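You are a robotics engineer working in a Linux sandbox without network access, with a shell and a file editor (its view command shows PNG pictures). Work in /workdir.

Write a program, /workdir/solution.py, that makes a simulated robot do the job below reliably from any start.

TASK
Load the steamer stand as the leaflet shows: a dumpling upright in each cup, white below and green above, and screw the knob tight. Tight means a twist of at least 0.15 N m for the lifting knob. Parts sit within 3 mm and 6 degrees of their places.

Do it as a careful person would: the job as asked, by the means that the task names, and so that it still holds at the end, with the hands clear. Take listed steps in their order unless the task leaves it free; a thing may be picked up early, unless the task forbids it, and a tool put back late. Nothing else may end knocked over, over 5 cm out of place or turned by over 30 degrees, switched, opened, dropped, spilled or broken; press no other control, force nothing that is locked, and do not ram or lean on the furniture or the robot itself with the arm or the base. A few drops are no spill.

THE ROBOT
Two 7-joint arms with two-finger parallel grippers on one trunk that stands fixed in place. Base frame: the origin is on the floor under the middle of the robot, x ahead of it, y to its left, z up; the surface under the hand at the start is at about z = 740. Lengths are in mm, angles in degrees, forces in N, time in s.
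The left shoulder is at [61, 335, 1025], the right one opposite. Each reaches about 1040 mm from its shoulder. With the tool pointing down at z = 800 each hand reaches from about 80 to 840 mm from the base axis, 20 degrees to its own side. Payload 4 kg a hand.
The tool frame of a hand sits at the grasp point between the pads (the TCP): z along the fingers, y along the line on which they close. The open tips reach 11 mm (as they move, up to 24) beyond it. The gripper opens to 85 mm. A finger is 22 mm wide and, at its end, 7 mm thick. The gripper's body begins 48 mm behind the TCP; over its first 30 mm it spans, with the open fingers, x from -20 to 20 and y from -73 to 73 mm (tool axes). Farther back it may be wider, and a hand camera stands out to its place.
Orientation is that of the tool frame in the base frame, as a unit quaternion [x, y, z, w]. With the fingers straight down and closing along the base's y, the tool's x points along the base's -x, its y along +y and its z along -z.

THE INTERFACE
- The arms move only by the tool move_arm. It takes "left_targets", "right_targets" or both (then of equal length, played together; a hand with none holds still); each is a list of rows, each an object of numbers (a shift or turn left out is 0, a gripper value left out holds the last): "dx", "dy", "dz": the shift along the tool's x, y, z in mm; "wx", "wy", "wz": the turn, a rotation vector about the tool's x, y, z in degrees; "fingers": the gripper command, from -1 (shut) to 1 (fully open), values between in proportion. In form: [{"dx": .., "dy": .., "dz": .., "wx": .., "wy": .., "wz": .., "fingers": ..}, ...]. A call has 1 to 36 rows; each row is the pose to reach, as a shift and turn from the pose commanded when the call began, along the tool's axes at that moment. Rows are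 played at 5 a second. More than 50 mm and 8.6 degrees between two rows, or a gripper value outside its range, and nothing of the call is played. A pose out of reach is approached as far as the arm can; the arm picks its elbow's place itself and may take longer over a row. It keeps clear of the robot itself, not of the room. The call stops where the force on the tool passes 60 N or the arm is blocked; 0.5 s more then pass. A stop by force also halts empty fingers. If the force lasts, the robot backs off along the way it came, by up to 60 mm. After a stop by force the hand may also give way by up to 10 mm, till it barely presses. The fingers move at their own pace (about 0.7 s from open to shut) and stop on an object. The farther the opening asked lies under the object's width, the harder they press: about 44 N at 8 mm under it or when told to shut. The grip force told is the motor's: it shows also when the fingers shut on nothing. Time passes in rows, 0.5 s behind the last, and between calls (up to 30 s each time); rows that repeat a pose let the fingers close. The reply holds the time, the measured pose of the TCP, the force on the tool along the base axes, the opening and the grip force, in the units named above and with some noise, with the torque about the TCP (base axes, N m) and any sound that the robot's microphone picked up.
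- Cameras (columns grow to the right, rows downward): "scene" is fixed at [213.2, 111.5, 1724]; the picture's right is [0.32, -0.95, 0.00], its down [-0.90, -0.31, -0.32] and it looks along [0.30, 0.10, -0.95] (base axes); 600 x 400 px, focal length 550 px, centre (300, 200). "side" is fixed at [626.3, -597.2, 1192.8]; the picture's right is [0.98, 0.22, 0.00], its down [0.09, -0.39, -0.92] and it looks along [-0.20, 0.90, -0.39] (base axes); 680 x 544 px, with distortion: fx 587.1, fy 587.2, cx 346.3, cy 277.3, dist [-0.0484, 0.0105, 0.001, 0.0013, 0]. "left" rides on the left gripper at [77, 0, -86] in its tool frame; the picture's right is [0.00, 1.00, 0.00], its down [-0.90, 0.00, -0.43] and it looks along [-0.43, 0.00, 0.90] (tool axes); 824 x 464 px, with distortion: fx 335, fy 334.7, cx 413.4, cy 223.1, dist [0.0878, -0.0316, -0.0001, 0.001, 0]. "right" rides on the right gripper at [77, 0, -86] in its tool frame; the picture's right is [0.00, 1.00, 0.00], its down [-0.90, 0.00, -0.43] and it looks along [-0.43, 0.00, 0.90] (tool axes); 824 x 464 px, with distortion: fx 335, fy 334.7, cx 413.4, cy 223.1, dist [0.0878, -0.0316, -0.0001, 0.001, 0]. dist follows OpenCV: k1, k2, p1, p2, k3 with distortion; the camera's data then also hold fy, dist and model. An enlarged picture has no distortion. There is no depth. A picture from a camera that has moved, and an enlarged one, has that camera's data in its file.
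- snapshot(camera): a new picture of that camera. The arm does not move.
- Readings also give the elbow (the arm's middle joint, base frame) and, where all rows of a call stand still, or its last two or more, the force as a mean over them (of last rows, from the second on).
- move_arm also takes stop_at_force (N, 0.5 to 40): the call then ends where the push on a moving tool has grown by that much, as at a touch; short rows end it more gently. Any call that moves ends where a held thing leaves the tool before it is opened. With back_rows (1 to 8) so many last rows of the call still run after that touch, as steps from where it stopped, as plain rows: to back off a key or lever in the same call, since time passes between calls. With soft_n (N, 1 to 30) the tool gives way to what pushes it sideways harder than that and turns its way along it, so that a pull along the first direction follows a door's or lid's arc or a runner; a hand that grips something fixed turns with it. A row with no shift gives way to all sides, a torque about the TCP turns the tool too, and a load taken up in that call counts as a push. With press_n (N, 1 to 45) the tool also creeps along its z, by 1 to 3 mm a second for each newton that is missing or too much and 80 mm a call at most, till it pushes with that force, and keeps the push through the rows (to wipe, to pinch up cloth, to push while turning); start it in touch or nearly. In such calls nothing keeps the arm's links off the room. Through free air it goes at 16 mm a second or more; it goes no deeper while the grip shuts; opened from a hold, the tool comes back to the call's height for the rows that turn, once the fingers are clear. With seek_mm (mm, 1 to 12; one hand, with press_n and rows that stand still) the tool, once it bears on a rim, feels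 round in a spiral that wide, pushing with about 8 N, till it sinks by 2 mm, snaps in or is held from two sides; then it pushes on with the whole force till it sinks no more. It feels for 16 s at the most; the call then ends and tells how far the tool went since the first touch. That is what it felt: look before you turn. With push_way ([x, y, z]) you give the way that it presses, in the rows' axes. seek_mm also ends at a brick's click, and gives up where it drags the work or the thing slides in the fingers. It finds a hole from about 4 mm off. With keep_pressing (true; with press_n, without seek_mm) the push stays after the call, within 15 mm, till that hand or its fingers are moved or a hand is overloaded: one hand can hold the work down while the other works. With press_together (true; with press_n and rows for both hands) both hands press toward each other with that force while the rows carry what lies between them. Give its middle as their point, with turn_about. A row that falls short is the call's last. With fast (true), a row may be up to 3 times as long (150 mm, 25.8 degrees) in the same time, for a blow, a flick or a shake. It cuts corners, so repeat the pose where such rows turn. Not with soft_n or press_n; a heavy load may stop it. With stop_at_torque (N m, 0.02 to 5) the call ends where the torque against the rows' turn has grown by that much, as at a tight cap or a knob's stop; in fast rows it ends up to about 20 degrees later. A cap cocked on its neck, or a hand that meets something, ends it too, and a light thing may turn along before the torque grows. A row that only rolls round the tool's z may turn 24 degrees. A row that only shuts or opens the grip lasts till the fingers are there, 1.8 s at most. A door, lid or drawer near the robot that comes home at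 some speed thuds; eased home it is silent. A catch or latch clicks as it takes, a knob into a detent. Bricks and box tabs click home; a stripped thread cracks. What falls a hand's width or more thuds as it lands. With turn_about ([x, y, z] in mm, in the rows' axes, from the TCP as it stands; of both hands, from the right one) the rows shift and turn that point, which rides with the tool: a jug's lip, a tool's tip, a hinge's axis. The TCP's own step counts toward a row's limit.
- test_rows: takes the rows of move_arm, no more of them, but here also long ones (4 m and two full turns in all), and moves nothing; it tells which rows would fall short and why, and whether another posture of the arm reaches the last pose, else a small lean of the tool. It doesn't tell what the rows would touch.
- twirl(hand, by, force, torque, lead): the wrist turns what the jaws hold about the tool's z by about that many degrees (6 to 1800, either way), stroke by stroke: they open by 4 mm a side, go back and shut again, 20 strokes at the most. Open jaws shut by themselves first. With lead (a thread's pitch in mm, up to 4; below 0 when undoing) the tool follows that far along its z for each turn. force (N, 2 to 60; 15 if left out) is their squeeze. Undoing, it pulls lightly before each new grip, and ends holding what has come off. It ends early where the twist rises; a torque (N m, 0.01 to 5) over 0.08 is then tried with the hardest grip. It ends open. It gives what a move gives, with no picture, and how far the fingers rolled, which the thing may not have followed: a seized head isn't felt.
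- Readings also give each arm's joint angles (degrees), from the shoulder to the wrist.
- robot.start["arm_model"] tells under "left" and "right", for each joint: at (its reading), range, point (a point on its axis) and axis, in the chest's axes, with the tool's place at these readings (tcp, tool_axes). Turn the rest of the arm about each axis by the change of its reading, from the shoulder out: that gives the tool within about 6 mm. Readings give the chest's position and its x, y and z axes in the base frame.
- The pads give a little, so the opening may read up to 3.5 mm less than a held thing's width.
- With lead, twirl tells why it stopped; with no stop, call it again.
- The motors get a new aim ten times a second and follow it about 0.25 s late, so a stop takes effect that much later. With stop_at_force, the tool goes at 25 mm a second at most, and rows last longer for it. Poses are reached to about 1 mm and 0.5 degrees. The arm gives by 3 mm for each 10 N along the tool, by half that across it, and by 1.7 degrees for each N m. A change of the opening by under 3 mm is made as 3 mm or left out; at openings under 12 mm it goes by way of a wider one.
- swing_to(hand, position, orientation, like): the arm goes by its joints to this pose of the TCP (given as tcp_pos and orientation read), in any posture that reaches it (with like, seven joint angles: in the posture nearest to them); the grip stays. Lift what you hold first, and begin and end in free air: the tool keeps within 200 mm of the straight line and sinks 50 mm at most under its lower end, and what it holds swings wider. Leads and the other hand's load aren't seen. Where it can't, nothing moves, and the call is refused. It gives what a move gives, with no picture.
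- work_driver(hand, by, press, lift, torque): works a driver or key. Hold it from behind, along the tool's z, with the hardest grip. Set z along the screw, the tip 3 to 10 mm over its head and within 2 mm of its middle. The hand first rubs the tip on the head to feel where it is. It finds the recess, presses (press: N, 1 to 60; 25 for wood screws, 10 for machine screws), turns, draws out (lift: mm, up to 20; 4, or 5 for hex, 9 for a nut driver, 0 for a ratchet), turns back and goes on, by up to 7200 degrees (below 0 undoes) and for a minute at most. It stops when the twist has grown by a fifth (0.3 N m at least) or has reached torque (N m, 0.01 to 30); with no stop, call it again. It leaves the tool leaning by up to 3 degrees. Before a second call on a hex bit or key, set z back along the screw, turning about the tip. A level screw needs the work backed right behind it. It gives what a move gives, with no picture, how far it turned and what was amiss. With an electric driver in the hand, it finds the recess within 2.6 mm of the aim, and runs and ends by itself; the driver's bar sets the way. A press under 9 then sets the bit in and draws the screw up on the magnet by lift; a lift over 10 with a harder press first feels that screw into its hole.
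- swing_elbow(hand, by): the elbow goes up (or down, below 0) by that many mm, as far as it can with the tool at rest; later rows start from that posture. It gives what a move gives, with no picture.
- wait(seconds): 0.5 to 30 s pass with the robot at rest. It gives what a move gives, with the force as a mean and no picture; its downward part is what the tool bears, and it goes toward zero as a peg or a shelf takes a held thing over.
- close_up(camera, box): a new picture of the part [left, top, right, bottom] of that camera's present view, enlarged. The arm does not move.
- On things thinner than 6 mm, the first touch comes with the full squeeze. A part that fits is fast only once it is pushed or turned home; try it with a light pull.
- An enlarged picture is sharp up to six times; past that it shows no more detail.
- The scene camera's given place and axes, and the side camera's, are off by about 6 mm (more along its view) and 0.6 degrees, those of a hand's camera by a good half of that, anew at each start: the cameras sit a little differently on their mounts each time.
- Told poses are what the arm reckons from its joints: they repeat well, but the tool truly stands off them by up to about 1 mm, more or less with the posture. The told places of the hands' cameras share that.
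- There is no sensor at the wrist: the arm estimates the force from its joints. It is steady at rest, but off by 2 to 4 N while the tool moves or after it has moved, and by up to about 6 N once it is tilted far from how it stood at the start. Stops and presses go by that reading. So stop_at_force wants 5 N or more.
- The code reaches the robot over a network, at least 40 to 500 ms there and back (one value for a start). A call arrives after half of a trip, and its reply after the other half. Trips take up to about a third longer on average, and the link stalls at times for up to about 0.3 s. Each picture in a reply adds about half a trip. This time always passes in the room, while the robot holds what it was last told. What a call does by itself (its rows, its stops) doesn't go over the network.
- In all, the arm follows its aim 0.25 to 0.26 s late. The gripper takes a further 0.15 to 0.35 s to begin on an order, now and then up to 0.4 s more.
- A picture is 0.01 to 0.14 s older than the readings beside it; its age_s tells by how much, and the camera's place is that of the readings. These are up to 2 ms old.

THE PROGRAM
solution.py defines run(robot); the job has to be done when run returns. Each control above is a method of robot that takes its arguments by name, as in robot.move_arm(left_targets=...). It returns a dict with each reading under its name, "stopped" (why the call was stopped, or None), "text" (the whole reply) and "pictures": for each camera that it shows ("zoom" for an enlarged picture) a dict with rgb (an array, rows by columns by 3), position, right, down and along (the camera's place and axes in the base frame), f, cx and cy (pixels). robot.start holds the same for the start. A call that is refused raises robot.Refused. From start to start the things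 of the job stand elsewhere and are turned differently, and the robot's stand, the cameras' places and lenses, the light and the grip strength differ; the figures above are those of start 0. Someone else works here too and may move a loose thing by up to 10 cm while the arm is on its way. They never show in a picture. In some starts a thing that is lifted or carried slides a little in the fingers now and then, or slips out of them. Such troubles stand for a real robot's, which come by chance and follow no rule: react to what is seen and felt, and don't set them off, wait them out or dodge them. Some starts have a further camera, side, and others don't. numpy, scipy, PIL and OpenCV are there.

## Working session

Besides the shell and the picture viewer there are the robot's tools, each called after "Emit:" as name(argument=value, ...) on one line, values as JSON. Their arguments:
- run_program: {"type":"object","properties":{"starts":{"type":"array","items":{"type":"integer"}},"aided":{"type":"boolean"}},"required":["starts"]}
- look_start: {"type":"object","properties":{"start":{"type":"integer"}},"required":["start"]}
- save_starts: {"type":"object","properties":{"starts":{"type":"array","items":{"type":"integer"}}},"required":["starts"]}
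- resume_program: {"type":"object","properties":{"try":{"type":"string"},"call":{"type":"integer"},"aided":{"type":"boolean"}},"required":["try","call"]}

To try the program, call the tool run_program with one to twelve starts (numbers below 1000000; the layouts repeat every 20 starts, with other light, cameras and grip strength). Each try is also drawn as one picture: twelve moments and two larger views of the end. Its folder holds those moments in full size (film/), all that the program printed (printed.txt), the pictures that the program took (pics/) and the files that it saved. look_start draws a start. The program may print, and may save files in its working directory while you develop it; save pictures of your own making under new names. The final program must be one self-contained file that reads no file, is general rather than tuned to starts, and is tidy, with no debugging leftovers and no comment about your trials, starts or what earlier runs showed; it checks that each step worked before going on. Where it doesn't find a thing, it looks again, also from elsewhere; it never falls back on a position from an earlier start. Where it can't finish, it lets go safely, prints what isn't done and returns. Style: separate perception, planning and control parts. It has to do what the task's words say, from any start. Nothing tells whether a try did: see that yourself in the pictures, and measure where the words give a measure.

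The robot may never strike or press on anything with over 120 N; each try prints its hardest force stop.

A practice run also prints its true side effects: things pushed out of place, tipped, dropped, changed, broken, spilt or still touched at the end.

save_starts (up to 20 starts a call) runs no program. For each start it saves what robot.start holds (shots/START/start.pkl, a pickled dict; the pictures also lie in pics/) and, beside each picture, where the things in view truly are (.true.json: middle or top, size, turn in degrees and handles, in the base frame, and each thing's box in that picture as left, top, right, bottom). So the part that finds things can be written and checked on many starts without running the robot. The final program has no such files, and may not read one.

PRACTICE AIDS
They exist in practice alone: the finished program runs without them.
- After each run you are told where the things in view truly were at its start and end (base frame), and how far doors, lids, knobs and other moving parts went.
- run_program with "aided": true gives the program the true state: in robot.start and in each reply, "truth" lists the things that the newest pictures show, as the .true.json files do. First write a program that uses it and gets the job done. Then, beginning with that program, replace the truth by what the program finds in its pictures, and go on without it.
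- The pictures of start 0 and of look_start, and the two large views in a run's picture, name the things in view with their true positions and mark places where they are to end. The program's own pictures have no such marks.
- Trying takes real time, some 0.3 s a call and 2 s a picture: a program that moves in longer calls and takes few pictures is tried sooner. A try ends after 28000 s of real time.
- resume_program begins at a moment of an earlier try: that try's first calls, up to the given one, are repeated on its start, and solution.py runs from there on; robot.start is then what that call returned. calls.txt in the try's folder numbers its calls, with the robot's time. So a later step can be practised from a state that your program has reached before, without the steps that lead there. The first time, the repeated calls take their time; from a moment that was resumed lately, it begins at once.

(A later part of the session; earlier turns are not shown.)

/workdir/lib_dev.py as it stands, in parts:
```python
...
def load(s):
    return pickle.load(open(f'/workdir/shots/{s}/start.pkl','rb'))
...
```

```bash
cd /workdir; ls; ls runs; cat src/a_model.py
```

```text
base_dev.py
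cam_dev.py
lib_dev.py
mont.py
pics
runs
shots
solution.py
src
start0
002_start0
003_start0
004_start0
005_start0
006_start0
007_start0
008_start0
009_start4
"""Load the dumpling steamer stand in the leaflet's order and tighten its knob.

The left arm does the work, guided by its hand camera. Lengths are in mm and
angles in degrees. A pose is a 4 x 4 matrix; a part's pose has its origin in the
middle of the part's underside and its z along the part's axis.
"""
import math
from dataclasses import dataclass

import cv2
import numpy as np
from scipy import ndimage
from scipy.optimize import least_squares
from scipy.spatial.transform import Rotation

# =============================================================================
# Models of the parts and of the hand
# =============================================================================


@dataclass(frozen=True)
class Kind:
    """A sort of part, and how the fingers take it."""
    name: str
    radius: float
    height: float
    pinch_height: float  # of the pinched spot over the part's underside
    pinch_depth: float   # of that spot behind the fingertips
    width: float         # opening that holds the part
    opening: float       # opening that clears the part


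STAND = Kind("stand", 62.0, 12.0, 0.0, 0.0, 0.0, 0.0)
PLATE = Kind("plate", 84.0, 21.0, 16.0, 5.5, 3.3, 15.0)
SHORT_SLEEVE = Kind("short sleeve", 9.5, 21.0, 15.0, 6.0, 19.2, 31.0)
LONG_SLEEVE = Kind("long sleeve", 9.5, 35.0, 27.0, 8.0, 19.2, 31.0)
KNOB = Kind("knob", 16.0, 50.0, 42.5, 6.5, 31.8, 45.0)
WHITE = Kind("white dumpling", 19.5, 30.0, 10.5, 4.0, 34.0, 49.0)
GREEN = Kind("green dumpling", 19.5, 30.0, 10.5, 4.0, 34.0, 49.0)
SLEEVES = (SHORT_SLEEVE, LONG_SLEEVE)
DUMPLINGS = (WHITE, GREEN)

NOMINAL_TABLE = 740.0
BOARD_HEIGHT = 8.0
POST_RADIUS, POST_HEIGHT = 4.0, 106.0
RIM_RADIUS, FLOOR_HEIGHT, HUB_HEIGHT, CUP_HEIGHT = 82.7, 9.0, 12.0, 2.0
THREAD_PITCH = 1.25
CUPS = np.array([(34, 34, CUP_HEIGHT), (-34, -34, CUP_HEIGHT),
                 (34, -34, CUP_HEIGHT), (-34, 34, CUP_HEIGHT)], float)
VENTS = np.array([(a * c - b * s, a * s + b * c, FLOOR_HEIGHT)
                  for c, s in ((1, 0), (0, 1), (-1, 0), (0, -1))
                  for a, b in ((58, 0), (66, -7), (66, 7), (74, -14), (74, 0), (74, 14))], float)

UP = np.array([0.0, 0.0, 1.0])
TOOL_DOWN = np.diag([-1.0, 1.0, -1.0])
FULL_OPENING = 85.0
FINGER_HALF_WIDTH = 11.0
WRIST_LENGTH = 310.0


def pose(position=(0, 0, 0), rotation=np.eye(3)):
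    matrix = np.eye(4)
    matrix[:3, :3], matrix[:3, 3] = rotation, position
    return matrix


def carry(matrix, points):
    """Express points, given in a pose's own axes, in the pose's parent frame."""
    return np.asarray(points, float) @ matrix[:3, :3].T + matrix[:3, 3]


def shifted(matrix, shift):
    return pose(matrix[:3, 3] + shift, matrix[:3, :3])


def at_height(matrix, z):
    return shifted(matrix, (z - matrix[2, 3]) * UP)


def turn(vector):
    return Rotation.from_rotvec(vector, degrees=True).as_matrix()


def unit(vector):
    return vector / np.linalg.norm(vector, axis=-1, keepdims=True)


def heading(angle):
    return np.array([math.cos(math.radians(angle)), math.sin(math.radians(angle)), 0.0])


def bearing(vector):
    return math.degrees(math.atan2(vector[1], vector[0]))


def wrap(angle, period=360.0):
    return (angle + period / 2) % period - period / 2


def tilt(matrix):
    return math.degrees(math.acos(np.clip(matrix[2, 2], -1.0, 1.0)))


def levelling(axis):
    """The least rotation that brings an axis upright."""
    return Rotation.align_vectors([UP], [axis])[0].as_matrix()


def apart(a, b):
    """Horizontal distance between two poses."""
    return float(np.linalg.norm(a[:2, 3] - b[:2, 3]))


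def tool_pose(position, yaw, pitch=0.0, roll=0.0):
    """Fingers down; a positive pitch swings the hand camera over the fingertips."""
    lean = Rotation.from_euler("ZYX", [yaw, pitch, roll], degrees=True).as_matrix()
    return pose(position, lean @ TOOL_DOWN)


def tool_angles(tool):
    return Rotation.from_matrix(tool[:3, :3] @ TOOL_DOWN).as_euler("ZYX", degrees=True)


def tip_reach(opening):
    """How far the fingertips stand beyond the TCP; they swing on a linkage."""
    return math.sqrt(57.15 ** 2 - (opening / 2 - 5.0) ** 2) - 33.0


def hand_boxes(opening):
    """Boxes (x, y and z ranges in the tool frame) that together cover the hand."""
    tip, gap = tip_reach(opening), opening / 2
    finger = [((-11, 11), (gap, gap + 7), (tip - 37, tip - 3)),
              ((-7, 7), (gap, gap + 7), (tip - 3, tip)),
              ((-8, 8), (gap + 7, gap + 13), (tip - 37, tip - 7)),
              ((-14, 14), (gap, gap + 18), (tip - 48, tip - 35)),
              ((-14, 14), (gap + 18, gap + 35), (tip - 62, tip - 40)),
              ((-18, 18), (30, 63 + gap / 4), (-80, tip - 62))]
    other = [(x, (-y[1], -y[0]), z) for x, y, z in finger]
    body = [((-20, 20), (-30, 30), (-95, -48)),
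            ((-54, -30), (-17, 17), (-120, -78)),
            ((60, 98), (-13, 13), (-116, -80)),
            ((-38, 38), (-38, 38), (-135, -95)),
            ((-38, 80), (-43, 43), (-165, -135)),
            ((-48, 48), (-48, 48), (-WRIST_LENGTH, -165))]
    return finger + other + body
```

```bash
cd /workdir; cat src/c_plan.py src/d_control.py
```

```text
# =============================================================================
# Planning
# =============================================================================


class World:
    """What is known about the table: where things stand and what to keep off."""

    def __init__(self):
        self.table = NOMINAL_TABLE
        self.wall = math.inf
        self.clutter = None
        self.stand = None
        self.loose = []
        self.fitted = []

    def parts(self, kind):
        return [part for part in self.loose if part.kind is kind]

    def fit(self, part):
        self.forget(part)
        self.fitted.append(part)

    def forget(self, part):
        self.loose = [other for other in self.loose if other is not part]
        self.fitted = [other for other in self.fitted if other is not part]

    def move_stand(self, position):
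        shift = np.append(position[:2] - self.stand[:2, 3], 0.0)
        self.stand = shifted(self.stand, shift)
        for part in self.fitted:
            part.pose = shifted(part.pose, shift)

    def seat_height(self):
        """Height of the top of the column of sleeves and hubs on the post."""
        column = [HUB_HEIGHT if part.kind is PLATE else part.kind.height
                  for part in self.fitted if part.kind is PLATE or part.kind in SLEEVES]
        return self.table + STAND.height + sum(column)

    def top_plate(self):
        return next((part for part in reversed(self.fitted) if part.kind is PLATE), None)

    def obstacles(self, but=None):
        """Upright rings (x, y, inner radius, outer radius, top) round all things but one."""
        x, y = self.stand[:2, 3]
        rings = [(x, y, 0.0, STAND.radius, self.table + STAND.height),
                 (x, y, 0.0, POST_RADIUS, self.table + POST_HEIGHT)]
        for part in self.loose + self.fitted:
            if part is but:
                continue
            kind, (x, y, z) = part.kind, part.middle
            lean = math.sin(math.radians(tilt(part.pose)))
            radius = kind.radius + lean * max(kind.height / 2 - kind.radius / 2, 0.0)
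            top = z + kind.height / 2 * abs(part.pose[2, 2]) + lean * kind.radius
            rings.append((x, y, RIM_RADIUS - 1.5 if kind is PLATE else 0.0, radius, top))
        return np.array(rings)


class Planner:
    """Chooses hand poses that the arm reaches and that keep the hand off other things."""

    REACH = (272.0, 700.0)
    WRIST_TURN = 145.0
    ROOMY = 12.0
    PITCHES = (0, 10, -10, 20, -20, 30, -30)
    YAWS = np.arange(0.0, 360.0, 15.0)

    def __init__(self, world, shoulder):
        self.world, self.shoulder = world, shoulder
        self._points = {}

    @property
    def travel_height(self):
        """Height at which fingertips and loads pass over everything."""
        return self.world.table + POST_HEIGHT + 14.0

    def hand_points(self, opening):
        if opening not in self._points:
            clouds = []
            for box in hand_boxes(opening):
                step = 5.0 if box[2][1] > -20 else 9.0 if box[2][1] > -90 else 30.0
                axes = [np.linspace(a, b, math.ceil((b - a) / step) + 1) for a, b in box]
                cloud = np.stack(np.meshgrid(*axes), -1).reshape(-1, 3)
                skin = np.any((cloud == cloud.min(0)) | (cloud == cloud.max(0)), axis=1)
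                clouds.append(cloud[skin])
            self._points[opening] = np.vstack(clouds)
        return self._points[opening]

    def wrist_offset(self, tool):
        return tool[:3, 3] - WRIST_LENGTH * tool[:3, 2] - self.shoulder

    def wrist_turn(self, tool):
        """The last joint's angle off the middle of its range, with the elbow up."""
        return wrap(bearing(self.wrist_offset(tool)) + 180.0 - tool_angles(tool)[0])

    def strain(self, tool):
        """By how much a pose lies outside the arm's comfortable range; 0 inside."""
        distance = np.linalg.norm(self.wrist_offset(tool))
        return (max(self.REACH[0] - distance, distance - self.REACH[1], 0.0)
                + max(abs(self.wrist_turn(tool)) - self.WRIST_TURN, 0.0))

    def clearance(self, tool, opening, rings):
        points = carry(tool, self.hand_points(opening))
        gap = self.world.wall - points[:, 1].max()
        points = points[points[:, 2] < self.travel_height]
        if not len(points):
            return gap
        radial = np.linalg.norm(points[:, None, :2] - rings[:, :2], axis=2)
        across = np.maximum(radial - rings[:, 3], np.where(rings[:, 2] > 0, rings[:, 2] - radial, -99))
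        above = points[:, 2:] - rings[:, 4]
        outside = np.hypot(np.maximum(across, 0), np.maximum(above, 0))
        gap = min(gap, (outside + np.minimum(np.maximum(across, above), 0)).min())
        if self.world.clutter is not None:
            gap = min(gap, self.world.clutter.clearance(points))
        return gap

    def cost(self, tool, opening, rings):
        """Cost of coming straight down to a pose from the travel height."""
        strain = max(self.strain(tool), self.strain(at_height(tool, self.travel_height + 50.0)))
        if strain > 40.0:
            return 1000.0 + strain
        gap = self.clearance(tool, opening, rings)
        return (3.0 * strain + max(self.ROOMY - gap, 0.0) + 10.0 * max(3.0 - gap, 0.0)
                + abs(self.wrist_turn(tool)) / 100.0)

    @staticmethod
    def pinch(kind, spot, yaw, pitch):
        """The tool pose whose pads meet at a spot."""
        tool = tool_pose(spot, yaw, pitch)
        return shifted(tool, -tool[:3, 2] * (tip_reach(kind.width) - kind.pinch_depth))

    def lowest(self, tool, opening):
        return carry(tool, self.hand_points(opening))[:, 2].min()

    def best_yaw(self, kind, spot, pitch, rings):
        return min((self.cost(self.pinch(kind, spot, yaw, pitch), kind.opening, rings), yaw)
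                   for yaw in self.YAWS)

    def grasp(self, part, goal):
        """Yaw and pitch for taking an upright round part that is to stand at a goal."""
        kind, rings = part.kind, self.world.obstacles(but=part)
        options = []
        for pitch in self.PITCHES:
            penalty = 0.3 * abs(pitch) + (2.0 if pitch < 0 else 0.0)
            if options and penalty > min(options)[0]:
                break
            take, yaw = self.best_yaw(kind, carry(part.pose, kind.pinch_height * UP), pitch, rings)
            put, _ = self.best_yaw(kind, goal + kind.pinch_height * UP, pitch, rings)
            options.append((take + put + penalty, yaw, pitch))
        return min(options)

    def setting(self, part, held, goal):
        """The tool pose that stands a held round part upright at a goal."""
        rings = self.world.obstacles(but=part)
        options = [pose(goal, turn(yaw * UP)) @ self.uprighted(held) for yaw in self.YAWS]
        return min(options, key=lambda tool: self.cost(tool, part.kind.opening, rings))

    @staticmethod
    def uprighted(held):
        """The tool's pose, at yaw 0, as seen from the held part when that stands upright."""
        tool = np.linalg.inv(held)
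        return pose(rotation=turn(-tool_angles(tool)[0] * UP)) @ tool

    def rim_pinch(self, plate, side, flipped):
        """The tool pose that pinches a plate's rim; side is an angle in the plate's own axes."""
        spot = RIM_RADIUS * heading(side) + PLATE.pinch_height * UP
        return plate @ self.pinch(PLATE, spot, side + (90.0 if flipped else -90.0), 0.0)

    def plate_grasp(self, part, goals):
        rings = self.world.obstacles(but=part)
        options = []
        for side in np.arange(0.0, 360.0, 22.5):
            for flipped in (False, True):
                take = self.cost(self.rim_pinch(part.pose, side, flipped), PLATE.opening, rings)
                put = min(self.cost(self.rim_pinch(goal, side, flipped), PLATE.opening, rings)
                          + self.plate_swing(part.pose, goal) for goal in goals)
                options.append((take + put, side, flipped))
        return min(options)

    @staticmethod
    def plate_swing(start, goal):
        return abs(wrap(bearing(goal[:3, 0]) - bearing(start[:3, 0]))) / 60.0

    def plate_setting(self, part, held, goals):
        rings = self.world.obstacles(but=part)
        return min(goals, key=lambda goal: self.plate_swing(part.pose, goal)
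                   + self.cost(goal @ np.linalg.inv(held), PLATE.opening, rings))

    def roomy(self, tool, lean, sweep):
        """The nearest pose at which the hand may turn freely with a load of a given sweep."""
        margin = WRIST_LENGTH * math.sin(math.radians(lean))
        offset = (tool[:3, 3] - self.shoulder) * (1, 1, 0)
        radius = np.linalg.norm(offset)
        wanted = np.clip(radius, min(260.0 + margin, 460.0), max(660.0 - margin, 460.0))
        tool = shifted(tool, offset * (wanted / radius - 1))
        limit = self.world.wall - max(sweep, 60.0 + margin) - 15.0
        return shifted(tool, (0, min(limit - tool[1, 3], 0.0), 0))

    def route(self, start, goal, height, sweep):
        """Poses that lead up, across at no less than a height, and down to a goal."""
        first = at_height(start, max(start[2, 3], height))
        last = at_height(goal, max(goal[2, 3], height))
        swing = Rotation.from_matrix(start[:3, :3].T @ goal[:3, :3]).magnitude()
        if swing < math.radians(6):
            return [first, last, goal]
        lean = 180.0 - min(tilt(start), tilt(goal))
        return [first, self.roomy(first, lean, sweep), self.roomy(last, lean, sweep), last, goal]


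# =============================================================================
# Control
# =============================================================================


class Arm:
    """One arm, moved by absolute tool poses."""

    MAX_ROWS, MAX_TURN, ROW_TURN = 35, 160.0, 8.0

    def __init__(self, robot, side):
        self.robot, self.side, self.reply = robot, side, robot.start
        joint = robot.start["arm_model"][side]["point"][1]
        self.shoulder = np.add(robot.start["chest position"], joint)
        self.aim = self.pose

    def reading(self, name):
        return self.reply[f"{self.side}_{name}"]

    @property
    def pose(self):
        return pose(self.reading("tcp_pos"), Rotation.from_quat(self.reading("orientation")).as_matrix())

    @property
    def width(self):
        return self.reading("width")

    @property
    def squeeze(self):
        return self.reading("grasp_force")

    def _coordinates(self, tool):
        """Position and angles of a pose, with the yaw unwound to suit the last joint's range."""
        angles = tool_angles(tool)
        middle = bearing(tool[:3, 3] - WRIST_LENGTH * tool[:3, 2] - self.shoulder) - 180.0
        angles[0] = middle + wrap(angles[0] - middle)
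        return np.r_[tool[:3, 3], angles]

    def _present_coordinates(self):
        """As _coordinates, with the yaw unwound by the last joint's actual reading."""
        here = self._coordinates(self.aim)
        joint = self.reading("joint angles")[6] * (1 if self.side == "left" else -1)
        wound = bearing(self.aim[:3, 3] - self.shoulder) - 180.0 - joint
        here[3] = wound + wrap(here[3] - wound)
        return here

    def _send(self, rows, **options):
        self.reply = self.robot.move_arm(**{f"{self.side}_targets": rows}, **options)
        return self.reply["stopped"]

    def _play(self, points, **options):
        rows = []
        for point in points:
            step = np.linalg.inv(self.aim) @ tool_pose(point[:3], *point[3:])
            values = np.r_[step[:3, 3], Rotation.from_matrix(step[:3, :3]).as_rotvec(degrees=True)]
            rows.append(dict(zip(("dx", "dy", "dz", "wx", "wy", "wz"), values.tolist())))
        stopped = self._send(rows, **options)
        self.aim = tool_pose(points[-1][:3], *points[-1][3:])
        error = self.pose[:3, 3] - self.aim[:3, 3]
        if stopped or np.linalg.norm(error) > 4.0:
            self.aim = self.pose
        else:
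            self.aim = shifted(self.aim, 0.15 * error)
        return stopped

    def move(self, *poses, step=40.0, **options):
        """Go along straight lines through poses; tell why the arm stopped early, if it did."""
        origin = here = self._present_coordinates()
        points = []
        for target in map(self._coordinates, poses):
            change = target - here
            rows = max(np.linalg.norm(change[:3]) / step, np.abs(change[3:]).sum() / self.ROW_TURN)
            if rows > 0.01 or not points:
                shares = np.linspace(0, 1, max(math.ceil(rows), 1) + 1)[1:]
                if rows > 0.5 and step > 10:
                    shares = np.r_[shares[0] / 3, shares[:-1], 1 - shares[0] / 3, 1.0]
                points += [here + change * share for share in shares]
                here = target
        while points:
            count = 1
            while (count < min(len(points), self.MAX_ROWS)
                   and np.abs(points[count] - origin)[3:].sum() < self.MAX_TURN):
                count += 1
            batch, points = points[:count], points[count:]
            stopped = self._play(batch if points else batch + batch[-1:], **options)
            if stopped:
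                return stopped
            origin = batch[-1]
        return None

    def feel(self, target, step=3.0, force=6.0):
        """Creep to a pose; tell whether something was touched on the way."""
        return self.move(target, step=step, stop_at_force=force) is not None

    def grip(self, opening):
        command = float(np.clip(2 * opening / FULL_OPENING - 1, -1, 1))
        for _ in range(3):
            if not self._send([{"fingers": command}] * 2):
                break
        self.reply = self.robot.wait(seconds=0.5)

    def twirl(self, angle, torque):
        self.reply = self.robot.twirl(hand=self.side, by=angle, force=15, torque=torque, lead=THREAD_PITCH)
        self.aim = self.pose
        return self.reply["stopped"]
```

```bash
cd /workdir; cat src/x_aided.py; cat lib_dev.py cam_dev.py mont.py base_dev.py
```

```text
import pickle
class Part:
    def __init__(self, kind, where):
        self.kind, self.pose = kind, where
    @property
    def middle(self):
        return carry(self.pose, self.kind.height / 2 * UP)
NAMES={'steamer plate':PLATE,'short sleeve':SHORT_SLEEVE,'long sleeve':LONG_SLEEVE,'lifting knob':KNOB,'white potato dumpling':WHITE,'green potato dumpling':GREEN}
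class Job:
    def __init__(s,robot):
        s.robot=robot; s.arm=Arm(robot,'left'); s.other=Arm(robot,'right'); s.world=World(); s.plan=Planner(s.world,s.arm.shoulder); s.log=[]; s.truth=[]; s.seen={}
    def look(s,tag,zoom=None,k=3):
        if zoom is None: r=s.robot.snapshot(camera='left')
        else:
            T=s.arm.pose; c=carry(np.linalg.inv(T),zoom)-[77,0,-86]
            al=c@[-.43,0,.903]; u=413+335*c[1]/al; v=223+335*(c@[-.903,0,-.43])/al
            u=float(np.clip(u,412/k,824-412/k)); v=float(np.clip(v,232/k,464-232/k))
            r=s.robot.close_up(camera='left',box=[u-412/k,v-232/k,u+412/k,v+232/k])
        p=dict(list(r['pictures'].values())[0]); p['rgb']=cv2.imencode('.png',p['rgb'])[1]
        s.truth=r['truth']
        s.log.append(dict(tag=tag,pic=p,truth=r['truth'],state={k:v for k,v in s.arm.reply.items() if k not in('pictures','truth','text','arm_model')}))
    def parts(s):
        out=[]
        for t in s.truth:
            if t['name'] in NAMES:
                k=NAMES[t['name']]; p=Part(k,pose(np.array(t['centre'])-UP*k.height/2,turn(UP*t['yaw']))); p.tilt=t['tilt']
                if t['tilt']==0: p.pose[2,3]=t['foot_top_z'][0]
                out.append(p)
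        return out
    def near(s,kind,where):
        c=[p for p in s.parts() if p.kind is kind]
        return min(c,key=lambda p:np.linalg.norm(p.pose[:3,3]-where[:3,3])) if c else None
    def stand(s):
        for t in s.truth:
            if t['name']=='steamer stand':
                if np.linalg.norm(np.array(t['centre'][:2])-s.world.stand[:2,3])>2: print('!! STAND MOVED',t['centre'],s.arm.reply['time_s'])
                s.world.move_stand(np.array(t['centre']))
    def note(s,what,st):
        if st: print('!! STOP',what,s.arm.reply['time_s'],st[:90],s.arm.width,s.arm.squeeze,[ (k,v) for k,v in s.arm.reply.items() if 'sound' in k or 'hear' in k])
    def go(s,goal,hang=24.,sweep=100.,step=45.):
        for i in range(2):
            st=s.arm.move(*s.plan.route(s.arm.aim,goal,s.plan.travel_height+hang,sweep),step=step); s.note('go',st)
            if not st: break
        e=s.arm.pose[:3,3]-goal[:3,3]
        if np.linalg.norm(e)>2.5: print('!! OFF',e,s.arm.reply['text'])
    def pick(s,part,goal):
        kind=part.kind
        for tries in range(4):
            if kind is PLATE:
                c,side,fl=s.plan.plate_grasp(part,goal); g=lambda: s.plan.rim_pinch(part.pose,side,fl); ch=(side,fl)
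            else:
                c,yaw,pitch=s.plan.grasp(part,goal); g=lambda: s.plan.pinch(kind,carry(part.pose,UP*kind.pinch_height),yaw,pitch); ch=(yaw,pitch)
            print(kind.name,'grasp',round(c,1),ch,np.round(part.pose[:3,3]))
            s.arm.grip(kind.opening)
            s.go(at_height(g(),s.plan.travel_height+24))
            s.look('hover '+kind.name)
            if kind is not PLATE: s.look('hoverzoom '+kind.name,part.middle)
            n=s.near(kind,part.pose)
            if n is None: print('!! not seen'); return None
            d=apart(n.pose,part.pose)
            if kind is PLATE: n.pose=n.pose@pose(rotation=turn(UP*90*round(wrap(bearing(part.pose[:3,0])-bearing(n.pose[:3,0]))/90)))
            part.pose=n.pose
            if n.tilt>10: print('!! TILTED',n.tilt); return None
            if d>5: print('!! MOVED at hover',d,np.round(n.pose[:3,3])); continue
            G=g()
            s.note('down',s.arm.move(shifted(G,UP*12),step=30)); s.note('down2',s.arm.move(G,step=6))
            s.look('open '+kind.name)
            n=s.near(kind,part.pose)
            if n is None or apart(n.pose,part.pose)>5:
                print('!! MOVED at grasp',n and np.round(n.pose[:3,3])); s.arm.move(at_height(G,884)); 
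                if n: part.pose=n.pose
                continue
            s.arm.grip(kind.width if kind in DUMPLINGS else 0)
            w0=s.arm.width,s.arm.squeeze
            held0=np.linalg.inv(s.arm.pose)@part.pose
            s.note('lift',s.arm.move(shifted(G,UP*16),step=6))
            s.note('lift',s.arm.move(shifted(G,UP*(s.plan.travel_height-part.pose[2,3])),step=30))
            held=s.inhand('lifted',part,held0,w0)
            if held is not None: return held
            if part.tilt>10: return None
    def inhand(s,tag,part,held0,w0=None):
        kind=part.kind; exp=s.arm.pose@held0
        s.look(tag+' '+kind.name,None if kind is PLATE else carry(exp,UP*kind.height/2),2.5)
        n=s.near(kind,exp)
        if n is None: print('!! LOST unseen',tag,s.arm.width,s.arm.squeeze); part.tilt=99; return None
        if kind is PLATE: n.pose=n.pose@pose(rotation=turn(UP*90*round(wrap(bearing(exp[:3,0])-bearing(n.pose[:3,0]))/90)))
        d=n.pose[:3,3]-exp[:3,3]; part.pose=n.pose; part.tilt=n.tilt
        print('  ',tag,np.round(d@s.arm.pose[:3,:3],1),'tilt',n.tilt,w0,s.arm.width,s.arm.squeeze,'!!' if np.linalg.norm(d)>(5 if kind is PLATE else 2.2) or n.tilt>3 else '')
        if np.linalg.norm(d)>20: print('!! LOST',tag,np.round(n.pose[:3,3]),n.tilt); return None
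        return np.linalg.inv(s.arm.pose)@n.pose
    def thread(s,part):
        kind=part.kind; w=s.world
        for tries in range(3):
            seat=lambda: np.r_[w.stand[:2,3],w.seat_height()]
            goals=lambda: [pose(seat(),turn(UP*a)) for a in (0,90,180,270)]
            held=s.pick(part,goals() if kind is PLATE else seat())
            if held is None: return False
            if kind is PLATE: goal=s.plan.plate_setting(part,held,goals()); T=goal@np.linalg.inv(held)
            else: T=s.plan.setting(part,held,seat())
            up=s.plan.travel_height-w.seat_height()
            hang=T[2,3]-w.seat_height()
            old=w.stand.copy()
            if kind is PLATE:
                back=unit((seat()-T[:3,3])*[1,1,0])*150
                V=s.plan.roomy(shifted(T,UP*up+back),0,170)
                s.go(V,hang,170,30); s.look('standview'); s.stand()
            s.go(shifted(T,UP*up),hang,170 if kind is PLATE else 100,30)
            if kind is not PLATE: s.look('overpost '+kind.name); s.stand()
            h2=s.inhand('carried',part,held)
            if h2 is None:
                if part.tilt>10: return False
                continue
            T=shifted(T,w.stand[:3,3]-old[:3,3])
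            T=shifted(T,T[:3,:3]@(held[:3,3]-h2[:3,3]))
            s.arm.move(shifted(T,UP*(up-8)))
            end=shifted(T,-UP*3)
            if kind is KNOB: end=shifted(T,UP*2)
            if kind is SHORT_SLEEVE:
                while s.plan.clearance(end,kind.width,w.obstacles(but=part)[1:2])<2: end=shifted(end,UP)
            t=s.arm.feel(end)
            print('   felt',t,'left',round(s.arm.pose[2,3]-T[2,3],1))
            if kind is KNOB: w.fit(part); return True
            if s.arm.pose[2,3]-T[2,3]>up-20: print('!! JAM'); return False
            s.arm.grip(kind.opening)
            s.arm.move(at_height(s.arm.aim,s.plan.travel_height+24),step=30)
            s.look('placed '+kind.name); part.pose=s.near(kind,pose(seat())).pose
            print('   placed',np.round(part.pose[:3,3]-seat(),1),round(bearing(part.pose[:3,0])))
            w.fit(part); return True
    def cup(s,kind,i):
        w=s.world
        part=min(w.parts(kind),key=lambda p:apart(p.pose,w.stand))
        for tries in range(3):
            plate=w.top_plate(); goal=carry(plate.pose,CUPS[i])
            held=s.pick(part,goal)
            if held is None: return False
            T=s.plan.setting(part,held,goal); hang=T[2,3]-goal[2]
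            s.go(at_height(T,s.plan.travel_height+hang),hang,100,30)
            s.look('overcup '+kind.name); s.stand()
            h2=s.inhand('carried',part,held)
            if h2 is None:
                if part.tilt>10: return False
                continue
            T=shifted(T,T[:3,:3]@(held[:3,3]-h2[:3,3])+carry(plate.pose,CUPS[i])-goal)
            T=shifted(T,UP*max(.7,plate.pose[2,3]+FLOOR_HEIGHT+1-s.plan.lowest(T,kind.width)))
            s.note('cupdown',s.arm.move(shifted(T,UP*10),step=25)); s.note('cupdown',s.arm.move(T,step=5))
            s.arm.grip(kind.opening-3)
            s.arm.move(at_height(s.arm.aim,s.plan.travel_height+44),step=30)
            s.look('placed '+kind.name); n=s.near(kind,pose(goal)); part.pose=n.pose
            print('   placed',np.round(part.pose[:3,3]-goal,1),n.tilt,'yaw',round(tool_angles(T)[0]))
            w.fit(part); return True
    def run(s):
        w=s.world
        s.truth=s.robot.start['truth']
        if s.other.pose[1,3]>-400: s.other.move(tool_pose([380,-430,1080],-50))
        st=[t for t in s.truth if t['name']=='steamer stand'][0]['centre']
        w.stand=pose([st[0],st[1],740]); w.wall=515 if st[1]<200 else 615
        def merge():
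            for p in s.parts():
                if not any(q.kind is p.kind and apart(p.pose,q.pose)<15 for q in w.loose): w.loose.append(p)
        for back in (190,380,570,730):
            s.go(tool_pose([420,w.wall-back+77,955],-270)); s.look('scan'); merge(); s.stand()
        print(len(w.loose),'things')
        plates=sorted(w.parts(PLATE),key=lambda p:-p.pose[1,3])
        c=plates[1].pose[:3,3]
        for yaw,pitch,h in ((-270,0,150),(-270,25,130),(-180,-10,150),(-180,25,190),(-90,25,130),(-90,0,150)):
            T=tool_pose(c+UP*h,yaw,pitch)
            cam=carry(T,[77,0,-86]); d=T[:3,:3]@np.array([-.25,0,.97]); hit=cam+d*(749-cam[2])/d[2]
            s.go(shifted(T,(c-hit)*[1,1,0])); s.look('calib'); s.look('calibzoom',c,1.5)
        steps=[lambda:s.thread(w.parts(SHORT_SLEEVE)[0]),lambda:s.thread(plates[0])]+[lambda i=i:s.cup(WHITE,i) for i in range(4)]
        steps+=[lambda:s.thread(w.parts(LONG_SLEEVE)[0]),lambda:s.thread(plates[1])]+[lambda i=i:s.cup(GREEN,i) for i in range(4)]+[lambda:s.thread(w.parts(KNOB)[0])]
        for f in steps:
            if not f(): print('!! FAILED'); s.go(at_height(s.arm.aim,950)); s.look('failed'); return
        print('ALL PLACED')
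def run(robot):
    j=Job(robot)
    try: j.run()
    finally: pickle.dump(j.log,open('log.pkl','wb'))
    print('.'*3000)
import pickle, json, glob, numpy as np
def load(s):
    return pickle.load(open(f'/workdir/shots/{s}/start.pkl','rb'))
def truth(s):
    out={}
    for f in glob.glob(f'/workdir/shots/{s}/pics/*.true.json'):
        for t in json.load(open(f))['things']:
            out[(t['name'],tuple(t['centre']))]=t
    return list(out.values())
import numpy as np, cv2, pickle
class Cam:
    def __init__(s,p):
        s.rgb=p['rgb']; s.pos=np.array(p['position'],float)
        M=np.array([p['right'],p['down'],p['along']],float).T
        u,_,vt=np.linalg.svd(M); s.R=u@vt
        s.f=p['f']; s.fy=p.get('fy',p['f']); s.cx=p['cx']; s.cy=p['cy']; s.dist=np.array(p.get('dist',[0]*5),float)
    def project(s,P):
        c=(np.asarray(P,float)-s.pos)@s.R
        x=c[...,0]/c[...,2]; y=c[...,1]/c[...,2]
        k1,k2,p1,p2,k3=s.dist; r2=x*x+y*y; g=1+r2*(k1+r2*(k2+r2*k3))
        xd=x*g+2*p1*x*y+p2*(r2+2*x*x); yd=y*g+p1*(r2+2*y*y)+2*p2*x*y
        return np.stack([s.f*xd+s.cx,s.fy*yd+s.cy],-1)
    def ortho(s,c,z,half,res):
        g=np.arange(-half,half+1e-6,res)
        X,Y=np.meshgrid(c[0]+g,c[1]+g)
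        uv=s.project(np.stack([X,Y,X*0+z],-1)).astype(np.float32)
        return cv2.remap(s.rgb,uv[...,0],uv[...,1],cv2.INTER_CUBIC)
def pics(run):
    L=pickle.load(open(f'/workdir/runs/{run}/log.pkl','rb'))
    return [(n,k,list(r['pictures'].values())[0],r) for n,k,r in L if r.get('pictures')]
import cv2,sys,numpy as np,os
def mont(fs,out,cols=2,w=824,label=True):
    ims=[]
    for f in fs:
        im=cv2.imread(f) if isinstance(f,str) else f
        im=cv2.resize(im,(w,int(im.shape[0]*w/im.shape[1])),interpolation=cv2.INTER_AREA)
        if label and isinstance(f,str): cv2.putText(im,os.path.basename(f)[:-4],(5,20),0,.6,(0,0,255),2)
        ims.append(im)
    rows=[]
    for i in range(0,len(ims),cols):
        r=ims[i:i+cols]; h=max(x.shape[0] for x in r)
        r=[np.pad(x,((0,h-x.shape[0]),(0,0),(0,0))) for x in r]
        r+= [np.zeros((h,w,3),np.uint8)]*(cols-len(r))
        rows.append(np.hstack(r))
    cv2.imwrite(out,np.vstack(rows))
if __name__=='__main__':
    mont(sys.argv[3:],'/workdir/pics/m.png',int(sys.argv[1]),int(sys.argv[2]))
import numpy as np, pickle, math
from scipy.spatial.transform import Rotation as Rot
def down(yaw=0., pitch=0., roll=0.):
    return (Rot.from_euler('z',yaw,degrees=True)*Rot.from_quat([0,1,0,0])*Rot.from_euler('yx',[pitch,roll],degrees=True))
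class R:
    def __init__(s,robot):
        s.r=robot; s.last=robot.start; s.log=[]; s.truth=robot.start.get('truth')
    def call(s,name,**k):
        r=getattr(s.r,name)(**k)
        if 'left_tcp_pos' in r: s.last=r
        s.log.append((name,k,r))
        return r
    def pose(s,h):
        return np.array(s.last[h+'_tcp_pos']),Rot.from_quat(s.last[h+'_orientation'])
    def go(s,h,p=None,rot=None,fingers=None,step=40,astep=8,hold=1,**k):
        p0,r0=s.pose(h)
        p=p0 if p is None else np.array(p,float); rot=r0 if rot is None else rot
        d=r0.inv().apply(p-p0); w=(r0.inv()*rot).as_rotvec(degrees=True)
        n=max(1,math.ceil(np.linalg.norm(d)/step),math.ceil(np.linalg.norm(w)/astep))
        rows=[]
        for i in list(range(1,n+1))+[n]*hold:
            row=dict(zip(['dx','dy','dz','wx','wy','wz'],map(float,np.r_[d,w]*i/n)))
            if fingers is not None: row['fingers']=fingers
            rows.append(row)
        r=s.call('move_arm',**{h+'_targets':rows},**k)
        s.say(h,r,p)
        return r
    def say(s,h,r,p=None):
        print('t',r['time_s'],h,r[h+'_tcp_pos'],None if p is None else np.round(np.array(r[h+'_tcp_pos'])-p,1),'F',r[h+'_contact_force'],'T',r[h+'_wrist_torque'],'w',r[h+'_width'],'g',r[h+'_grasp_force'],r['stopped'],list(r.get('pictures',{})))
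    def save(s):
        pickle.dump(s.log,open('log.pkl','wb'))
    def fine(s,h,p,rot,**k):
        s.go(h,p,rot,**k)
        for i in range(2):
            if np.linalg.norm(s.pose(h)[0]-p)>.35: s.go(h,p,rot,hold=0)
    def grip(s,h,w,hold=1):
        f=float(np.clip(w/42.5-1,-1,1))
        r=s.call('move_arm',**{h+'_targets':[{'fingers':f}]*hold}); s.say(h,r); return r
    def snap(s,c,*names):
        r=s.call('snapshot',camera=c)
        for t in r.get('truth',[]):
            if any(n in t['name'] for n in names): print('   ',t['name'],t['centre'],t['yaw'],t['tilt'],t['foot_top_z'])
        return r
    def zoom(s,c,u,v,k,W=824,H=464):
        return s.call('close_up',camera=c,box=[u-W/2/k,v-H/2/k,u+W/2/k,v+H/2/k])
```

```bash
cd /workdir; cat runs/009_start4/calls.txt | cut -c1-160 | head -100; python3 -c "
import pickle,numpy as np
L=pickle.load(open('runs/009_start4/log.pkl','rb'))
for e in L:
    s=e['state']; print(e['tag'],s['time_s'],s['left_tcp_pos'],s['left_joint angles'],s['left_elbow'])
"; python3 -c "
import lib_dev as l
s=l.load(4); print(s['arm_model']['left'])"
```

```text
1 3.5 s move_arm
2 9.2 s move_arm
3 13.3 s move_arm
4 13.5 s snapshot
5 16.2 s move_arm
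6 16.4 s snapshot
7 19.1 s move_arm
8 19.3 s snapshot
9 21.8 s move_arm
10 22.0 s snapshot
11 24.2 s move_arm
12 24.5 s snapshot
13 24.8 s close_up
14 27.7 s move_arm
15 27.9 s snapshot
16 28.3 s close_up
17 33.3 s move_arm
18 33.5 s snapshot
19 34.1 s close_up
20 36.9 s move_arm
21 37.2 s snapshot
22 37.6 s close_up
23 42.7 s move_arm
24 43.0 s snapshot
25 43.4 s close_up
26 47.3 s move_arm
27 47.5 s snapshot
28 47.8 s close_up
29 50.0 s move_arm
30 51.2 s wait
31 57.2 s move_arm
32 60.7 s move_arm
33 62.3 s move_arm
34 62.5 s snapshot
35 62.9 s close_up
36 65.2 s move_arm
37 68.8 s move_arm
38 69.0 s snapshot
39 70.7 s move_arm
40 71.9 s wait
41 74.4 s move_arm
42 75.8 s move_arm
43 76.0 s close_up
44 78.2 s move_arm
45 79.4 s wait
46 82.2 s move_arm
47 84.0 s move_arm
48 84.2 s snapshot
49 84.5 s close_up
50 86.9 s move_arm
51 90.4 s move_arm
52 90.7 s snapshot
53 92.4 s move_arm
54 93.7 s wait
55 96.2 s move_arm
56 98.2 s move_arm
57 98.4 s close_up
58 100.5 s move_arm
59 101.8 s wait
60 103.1 s move_arm
61 103.4 s snapshot
62 103.8 s close_up
63 106.2 s move_arm
64 109.5 s move_arm
65 109.7 s snapshot
66 111.5 s move_arm
67 112.8 s wait
68 115.3 s move_arm
69 117.5 s move_arm
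70 117.7 s close_up
71 119.9 s move_arm
72 121.2 s wait
73 122.5 s move_arm
74 122.7 s snapshot
75 123.1 s close_up
76 125.7 s move_arm
77 128.8 s move_arm
78 129.0 s snapshot
79 130.8 s move_arm
80 132.1 s wait
81 134.6 s move_arm
82 136.7 s move_arm
83 136.9 s close_up
84 139.0 s move_arm
85 139.4 s snapshot
scan 13.3 [420.5, 402.5, 954.4] [-4.4, 13.9, 8.5, 108.7, -2.1, 57.5, 103.6] [161.0, 342.9, 1432.9]
scan 16.2 [420.4, 211.7, 954.0] [17.6, 15.6, -0.8, 106.3, 0.6, 58.2, 71.1] [168.9, 301.0, 1430.0]
scan 19.1 [420.2, 20.9, 954.7] [38.5, 27.2, -3.2, 88.2, 1.9, 64.8, 47.6] [213.8, 214.1, 1398.9]
scan 21.8 [420.1, -138.4, 955.2] [50.6, 42.9, -4.1, 59.9, 3.0, 77.5, 35.6] [246.1, 112.9, 1333.0]
calib 24.2 [400.1, -72.0, 889.8] [47.8, 37.7, -3.3, 82.7, 2.6, 59.8, 38.1] [236.9, 143.0, 1358.1]
calibzoom 24.2 [400.1, -72.0, 889.8] [47.8, 37.7, -3.3, 82.7, 2.6, 59.8, 38.1] [236.9, 143.0, 1358.1]
calib 27.7 [400.3, -14.0, 870.2] [14.8, 31.3, -24.1, 111.2, -18.1, 26.6, 71.0] [271.0, 280.1, 1386.2]
calibzoom 27.7 [400.3, -14.0, 870.2] [14.8, 31.3, -24.1, 111.2, -18.1, 26.6, 71.0] [271.0, 280.1, 1386.2]
calib 33.3 [406.4, -91.3, 889.9] [56.4, 45.0, 19.5, 70.7, -20.7, 74.7, -34.3] [230.0, 83.9, 1321.0]
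calibzoom 33.3 [406.4, -91.3, 889.9] [56.4, 45.0, 19.5, 70.7, -20.7, 74.7, -34.3] [230.0, 83.9, 1321.0]
calib 36.9 [312.4, -91.3, 930.4] [101.2, 30.1, 40.2, 101.8, 5.9, 44.0, -70.8] [25.1, 118.0, 1386.9]
calibzoom 36.9 [312.4, -91.3, 930.4] [101.2, 30.1, 40.2, 101.8, 5.9, 44.0, -70.8] [25.1, 118.0, 1386.9]
calib 42.7 [400.8, -167.3, 869.5] [67.9, 73.0, 44.1, 20.3, -26.0, 111.8, -140.8] [218.9, -41.1, 1143.0]
calibzoom 42.7 [400.8, -167.3, 869.5] [67.9, 73.0, 44.1, 20.3, -26.0, 111.8, -140.8] [218.9, -41.1, 1143.0]
calib 47.3 [400.2, -109.0, 889.7] [75.1, 46.1, 44.1, 77.4, -32.4, 69.3, -118.5] [145.9, 36.1, 1314.1]
calibzoom 47.3 [400.2, -109.0, 889.7] [75.1, 46.1, 44.1, 77.4, -32.4, 69.3, -118.5] [145.9, 36.1, 1314.1]
hover short sleeve 62.3 [390.5, 142.3, 885.8] [-32.5, 32.6, -52.8, 123.0, -6.9, 28.4, 83.6] [243.9, 456.2, 1382.0]
hoverzoom short sleeve 62.3 [390.5, 142.3, 885.8] [-32.5, 32.6, -52.8, 123.0, -6.9, 28.4, 83.6] [243.9, 456.2, 1382.0]
open short sleeve 68.8 [373.3, 146.7, 818.4] [-24.9, 38.7, -43.6, 130.7, -8.8, 12.6, 90.3] [292.9, 446.0, 1356.1]
lifted short sleeve 75.8 [362.2, 148.9, 842.1] [-29.6, 35.8, -48.1, 130.8, -9.4, 17.3, 89.9] [267.0, 456.1, 1369.1]
hover short sleeve 84.0 [360.9, 166.9, 883.7] [-36.8, 28.7, -50.5, 128.8, -17.3, 27.8, 96.1] [214.2, 454.0, 1396.1]
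hoverzoom short sleeve 84.0 [360.9, 166.9, 883.7] [-36.8, 28.7, -50.5, 128.8, -17.3, 27.8, 96.1] [214.2, 454.0, 1396.1]
open short sleeve 90.4 [363.0, 152.9, 818.6] [-25.6, 37.8, -42.3, 132.4, -18.0, 12.7, 100.1] [286.0, 446.0, 1360.0]
lifted short sleeve 98.2 [361.1, 167.3, 890.7] [-36.3, 27.0, -49.2, 128.1, -19.6, 30.1, 98.4] [205.9, 446.0, 1401.9]
hover short sleeve 103.1 [361.1, 167.2, 883.9] [-35.7, 28.1, -48.7, 128.5, -19.3, 28.7, 98.5] [213.0, 449.0, 1398.0]
hoverzoom short sleeve 103.1 [361.1, 167.2, 883.9] [-35.7, 28.1, -48.7, 128.5, -19.3, 28.7, 98.5] [213.0, 449.0, 1398.0]
open short sleeve 109.5 [361.7, 152.2, 809.6] [-24.7, 39.3, -41.1, 132.9, -21.7, 10.8, 104.9] [296.1, 446.0, 1353.0]
lifted short sleeve 117.5 [361.0, 166.9, 890.3] [-33.8, 25.7, -45.8, 128.0, -22.6, 31.0, 101.1] [203.9, 435.0, 1405.9]
hover short sleeve 122.5 [361.1, 167.2, 883.9] [-33.3, 26.8, -45.5, 128.4, -22.3, 29.7, 101.3] [211.0, 437.9, 1402.0]
hoverzoom short sleeve 122.5 [361.1, 167.2, 883.9] [-33.3, 26.8, -45.5, 128.4, -22.3, 29.7, 101.3] [211.0, 437.9, 1402.0]
open short sleeve 128.8 [362.3, 152.3, 796.9] [-23.5, 41.6, -39.4, 132.8, -25.0, 9.4, 109.3] [311.0, 446.0, 1341.9]
lifted short sleeve 136.7 [361.2, 166.8, 890.2] [-32.0, 24.9, -43.1, 128.1, -25.5, 31.5, 103.8] [202.9, 427.9, 1408.0]
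failed 139.0 [361.2, 167.5, 950.2] [-36.3, 15.6, -45.2, 122.8, -26.9, 45.2, 101.5] [144.1, 400.1, 1431.0]
{'at': [22.02, 15.04, 51.61, 79.2, -11.73, 91.24, -151.67], 'range': [[-175.0, 175.0], [-126.0, 126.0], [-175.0, 175.0], [2.0, 145.0], [-175.0, 175.0], [-117.0, 117.0], [-175.0, 175.0]], 'point': [[60.0, 330.0, -128.4], [62.0, 335.0, 0.0], [115.0, 320.4, 203.2], [168.6, 294.5, 405.0], [355.0, 388.0, 408.5], [448.3, 438.1, 410.9], [448.5, 438.0, 243.4]], 'axis': [[0.0, 0.0, -1.0], [0.3749, 0.9271, 0.0], [0.2406, -0.0973, 0.9657], [-0.469, 0.8595, 0.2034], [0.8798, 0.4747, 0.0226], [-0.4748, 0.8801, 0.0001], [0.0007, 0.0005, -1.0]], 'slides': [False, False, False, False, False, False, False], 'tcp': [448.6, 438.1, 101.4], 'tool_axes': [[-1.0, -0.0003, -0.0007], [-0.0003, 1.0, 0.0005], [0.0007, 0.0005, -1.0]]}
```

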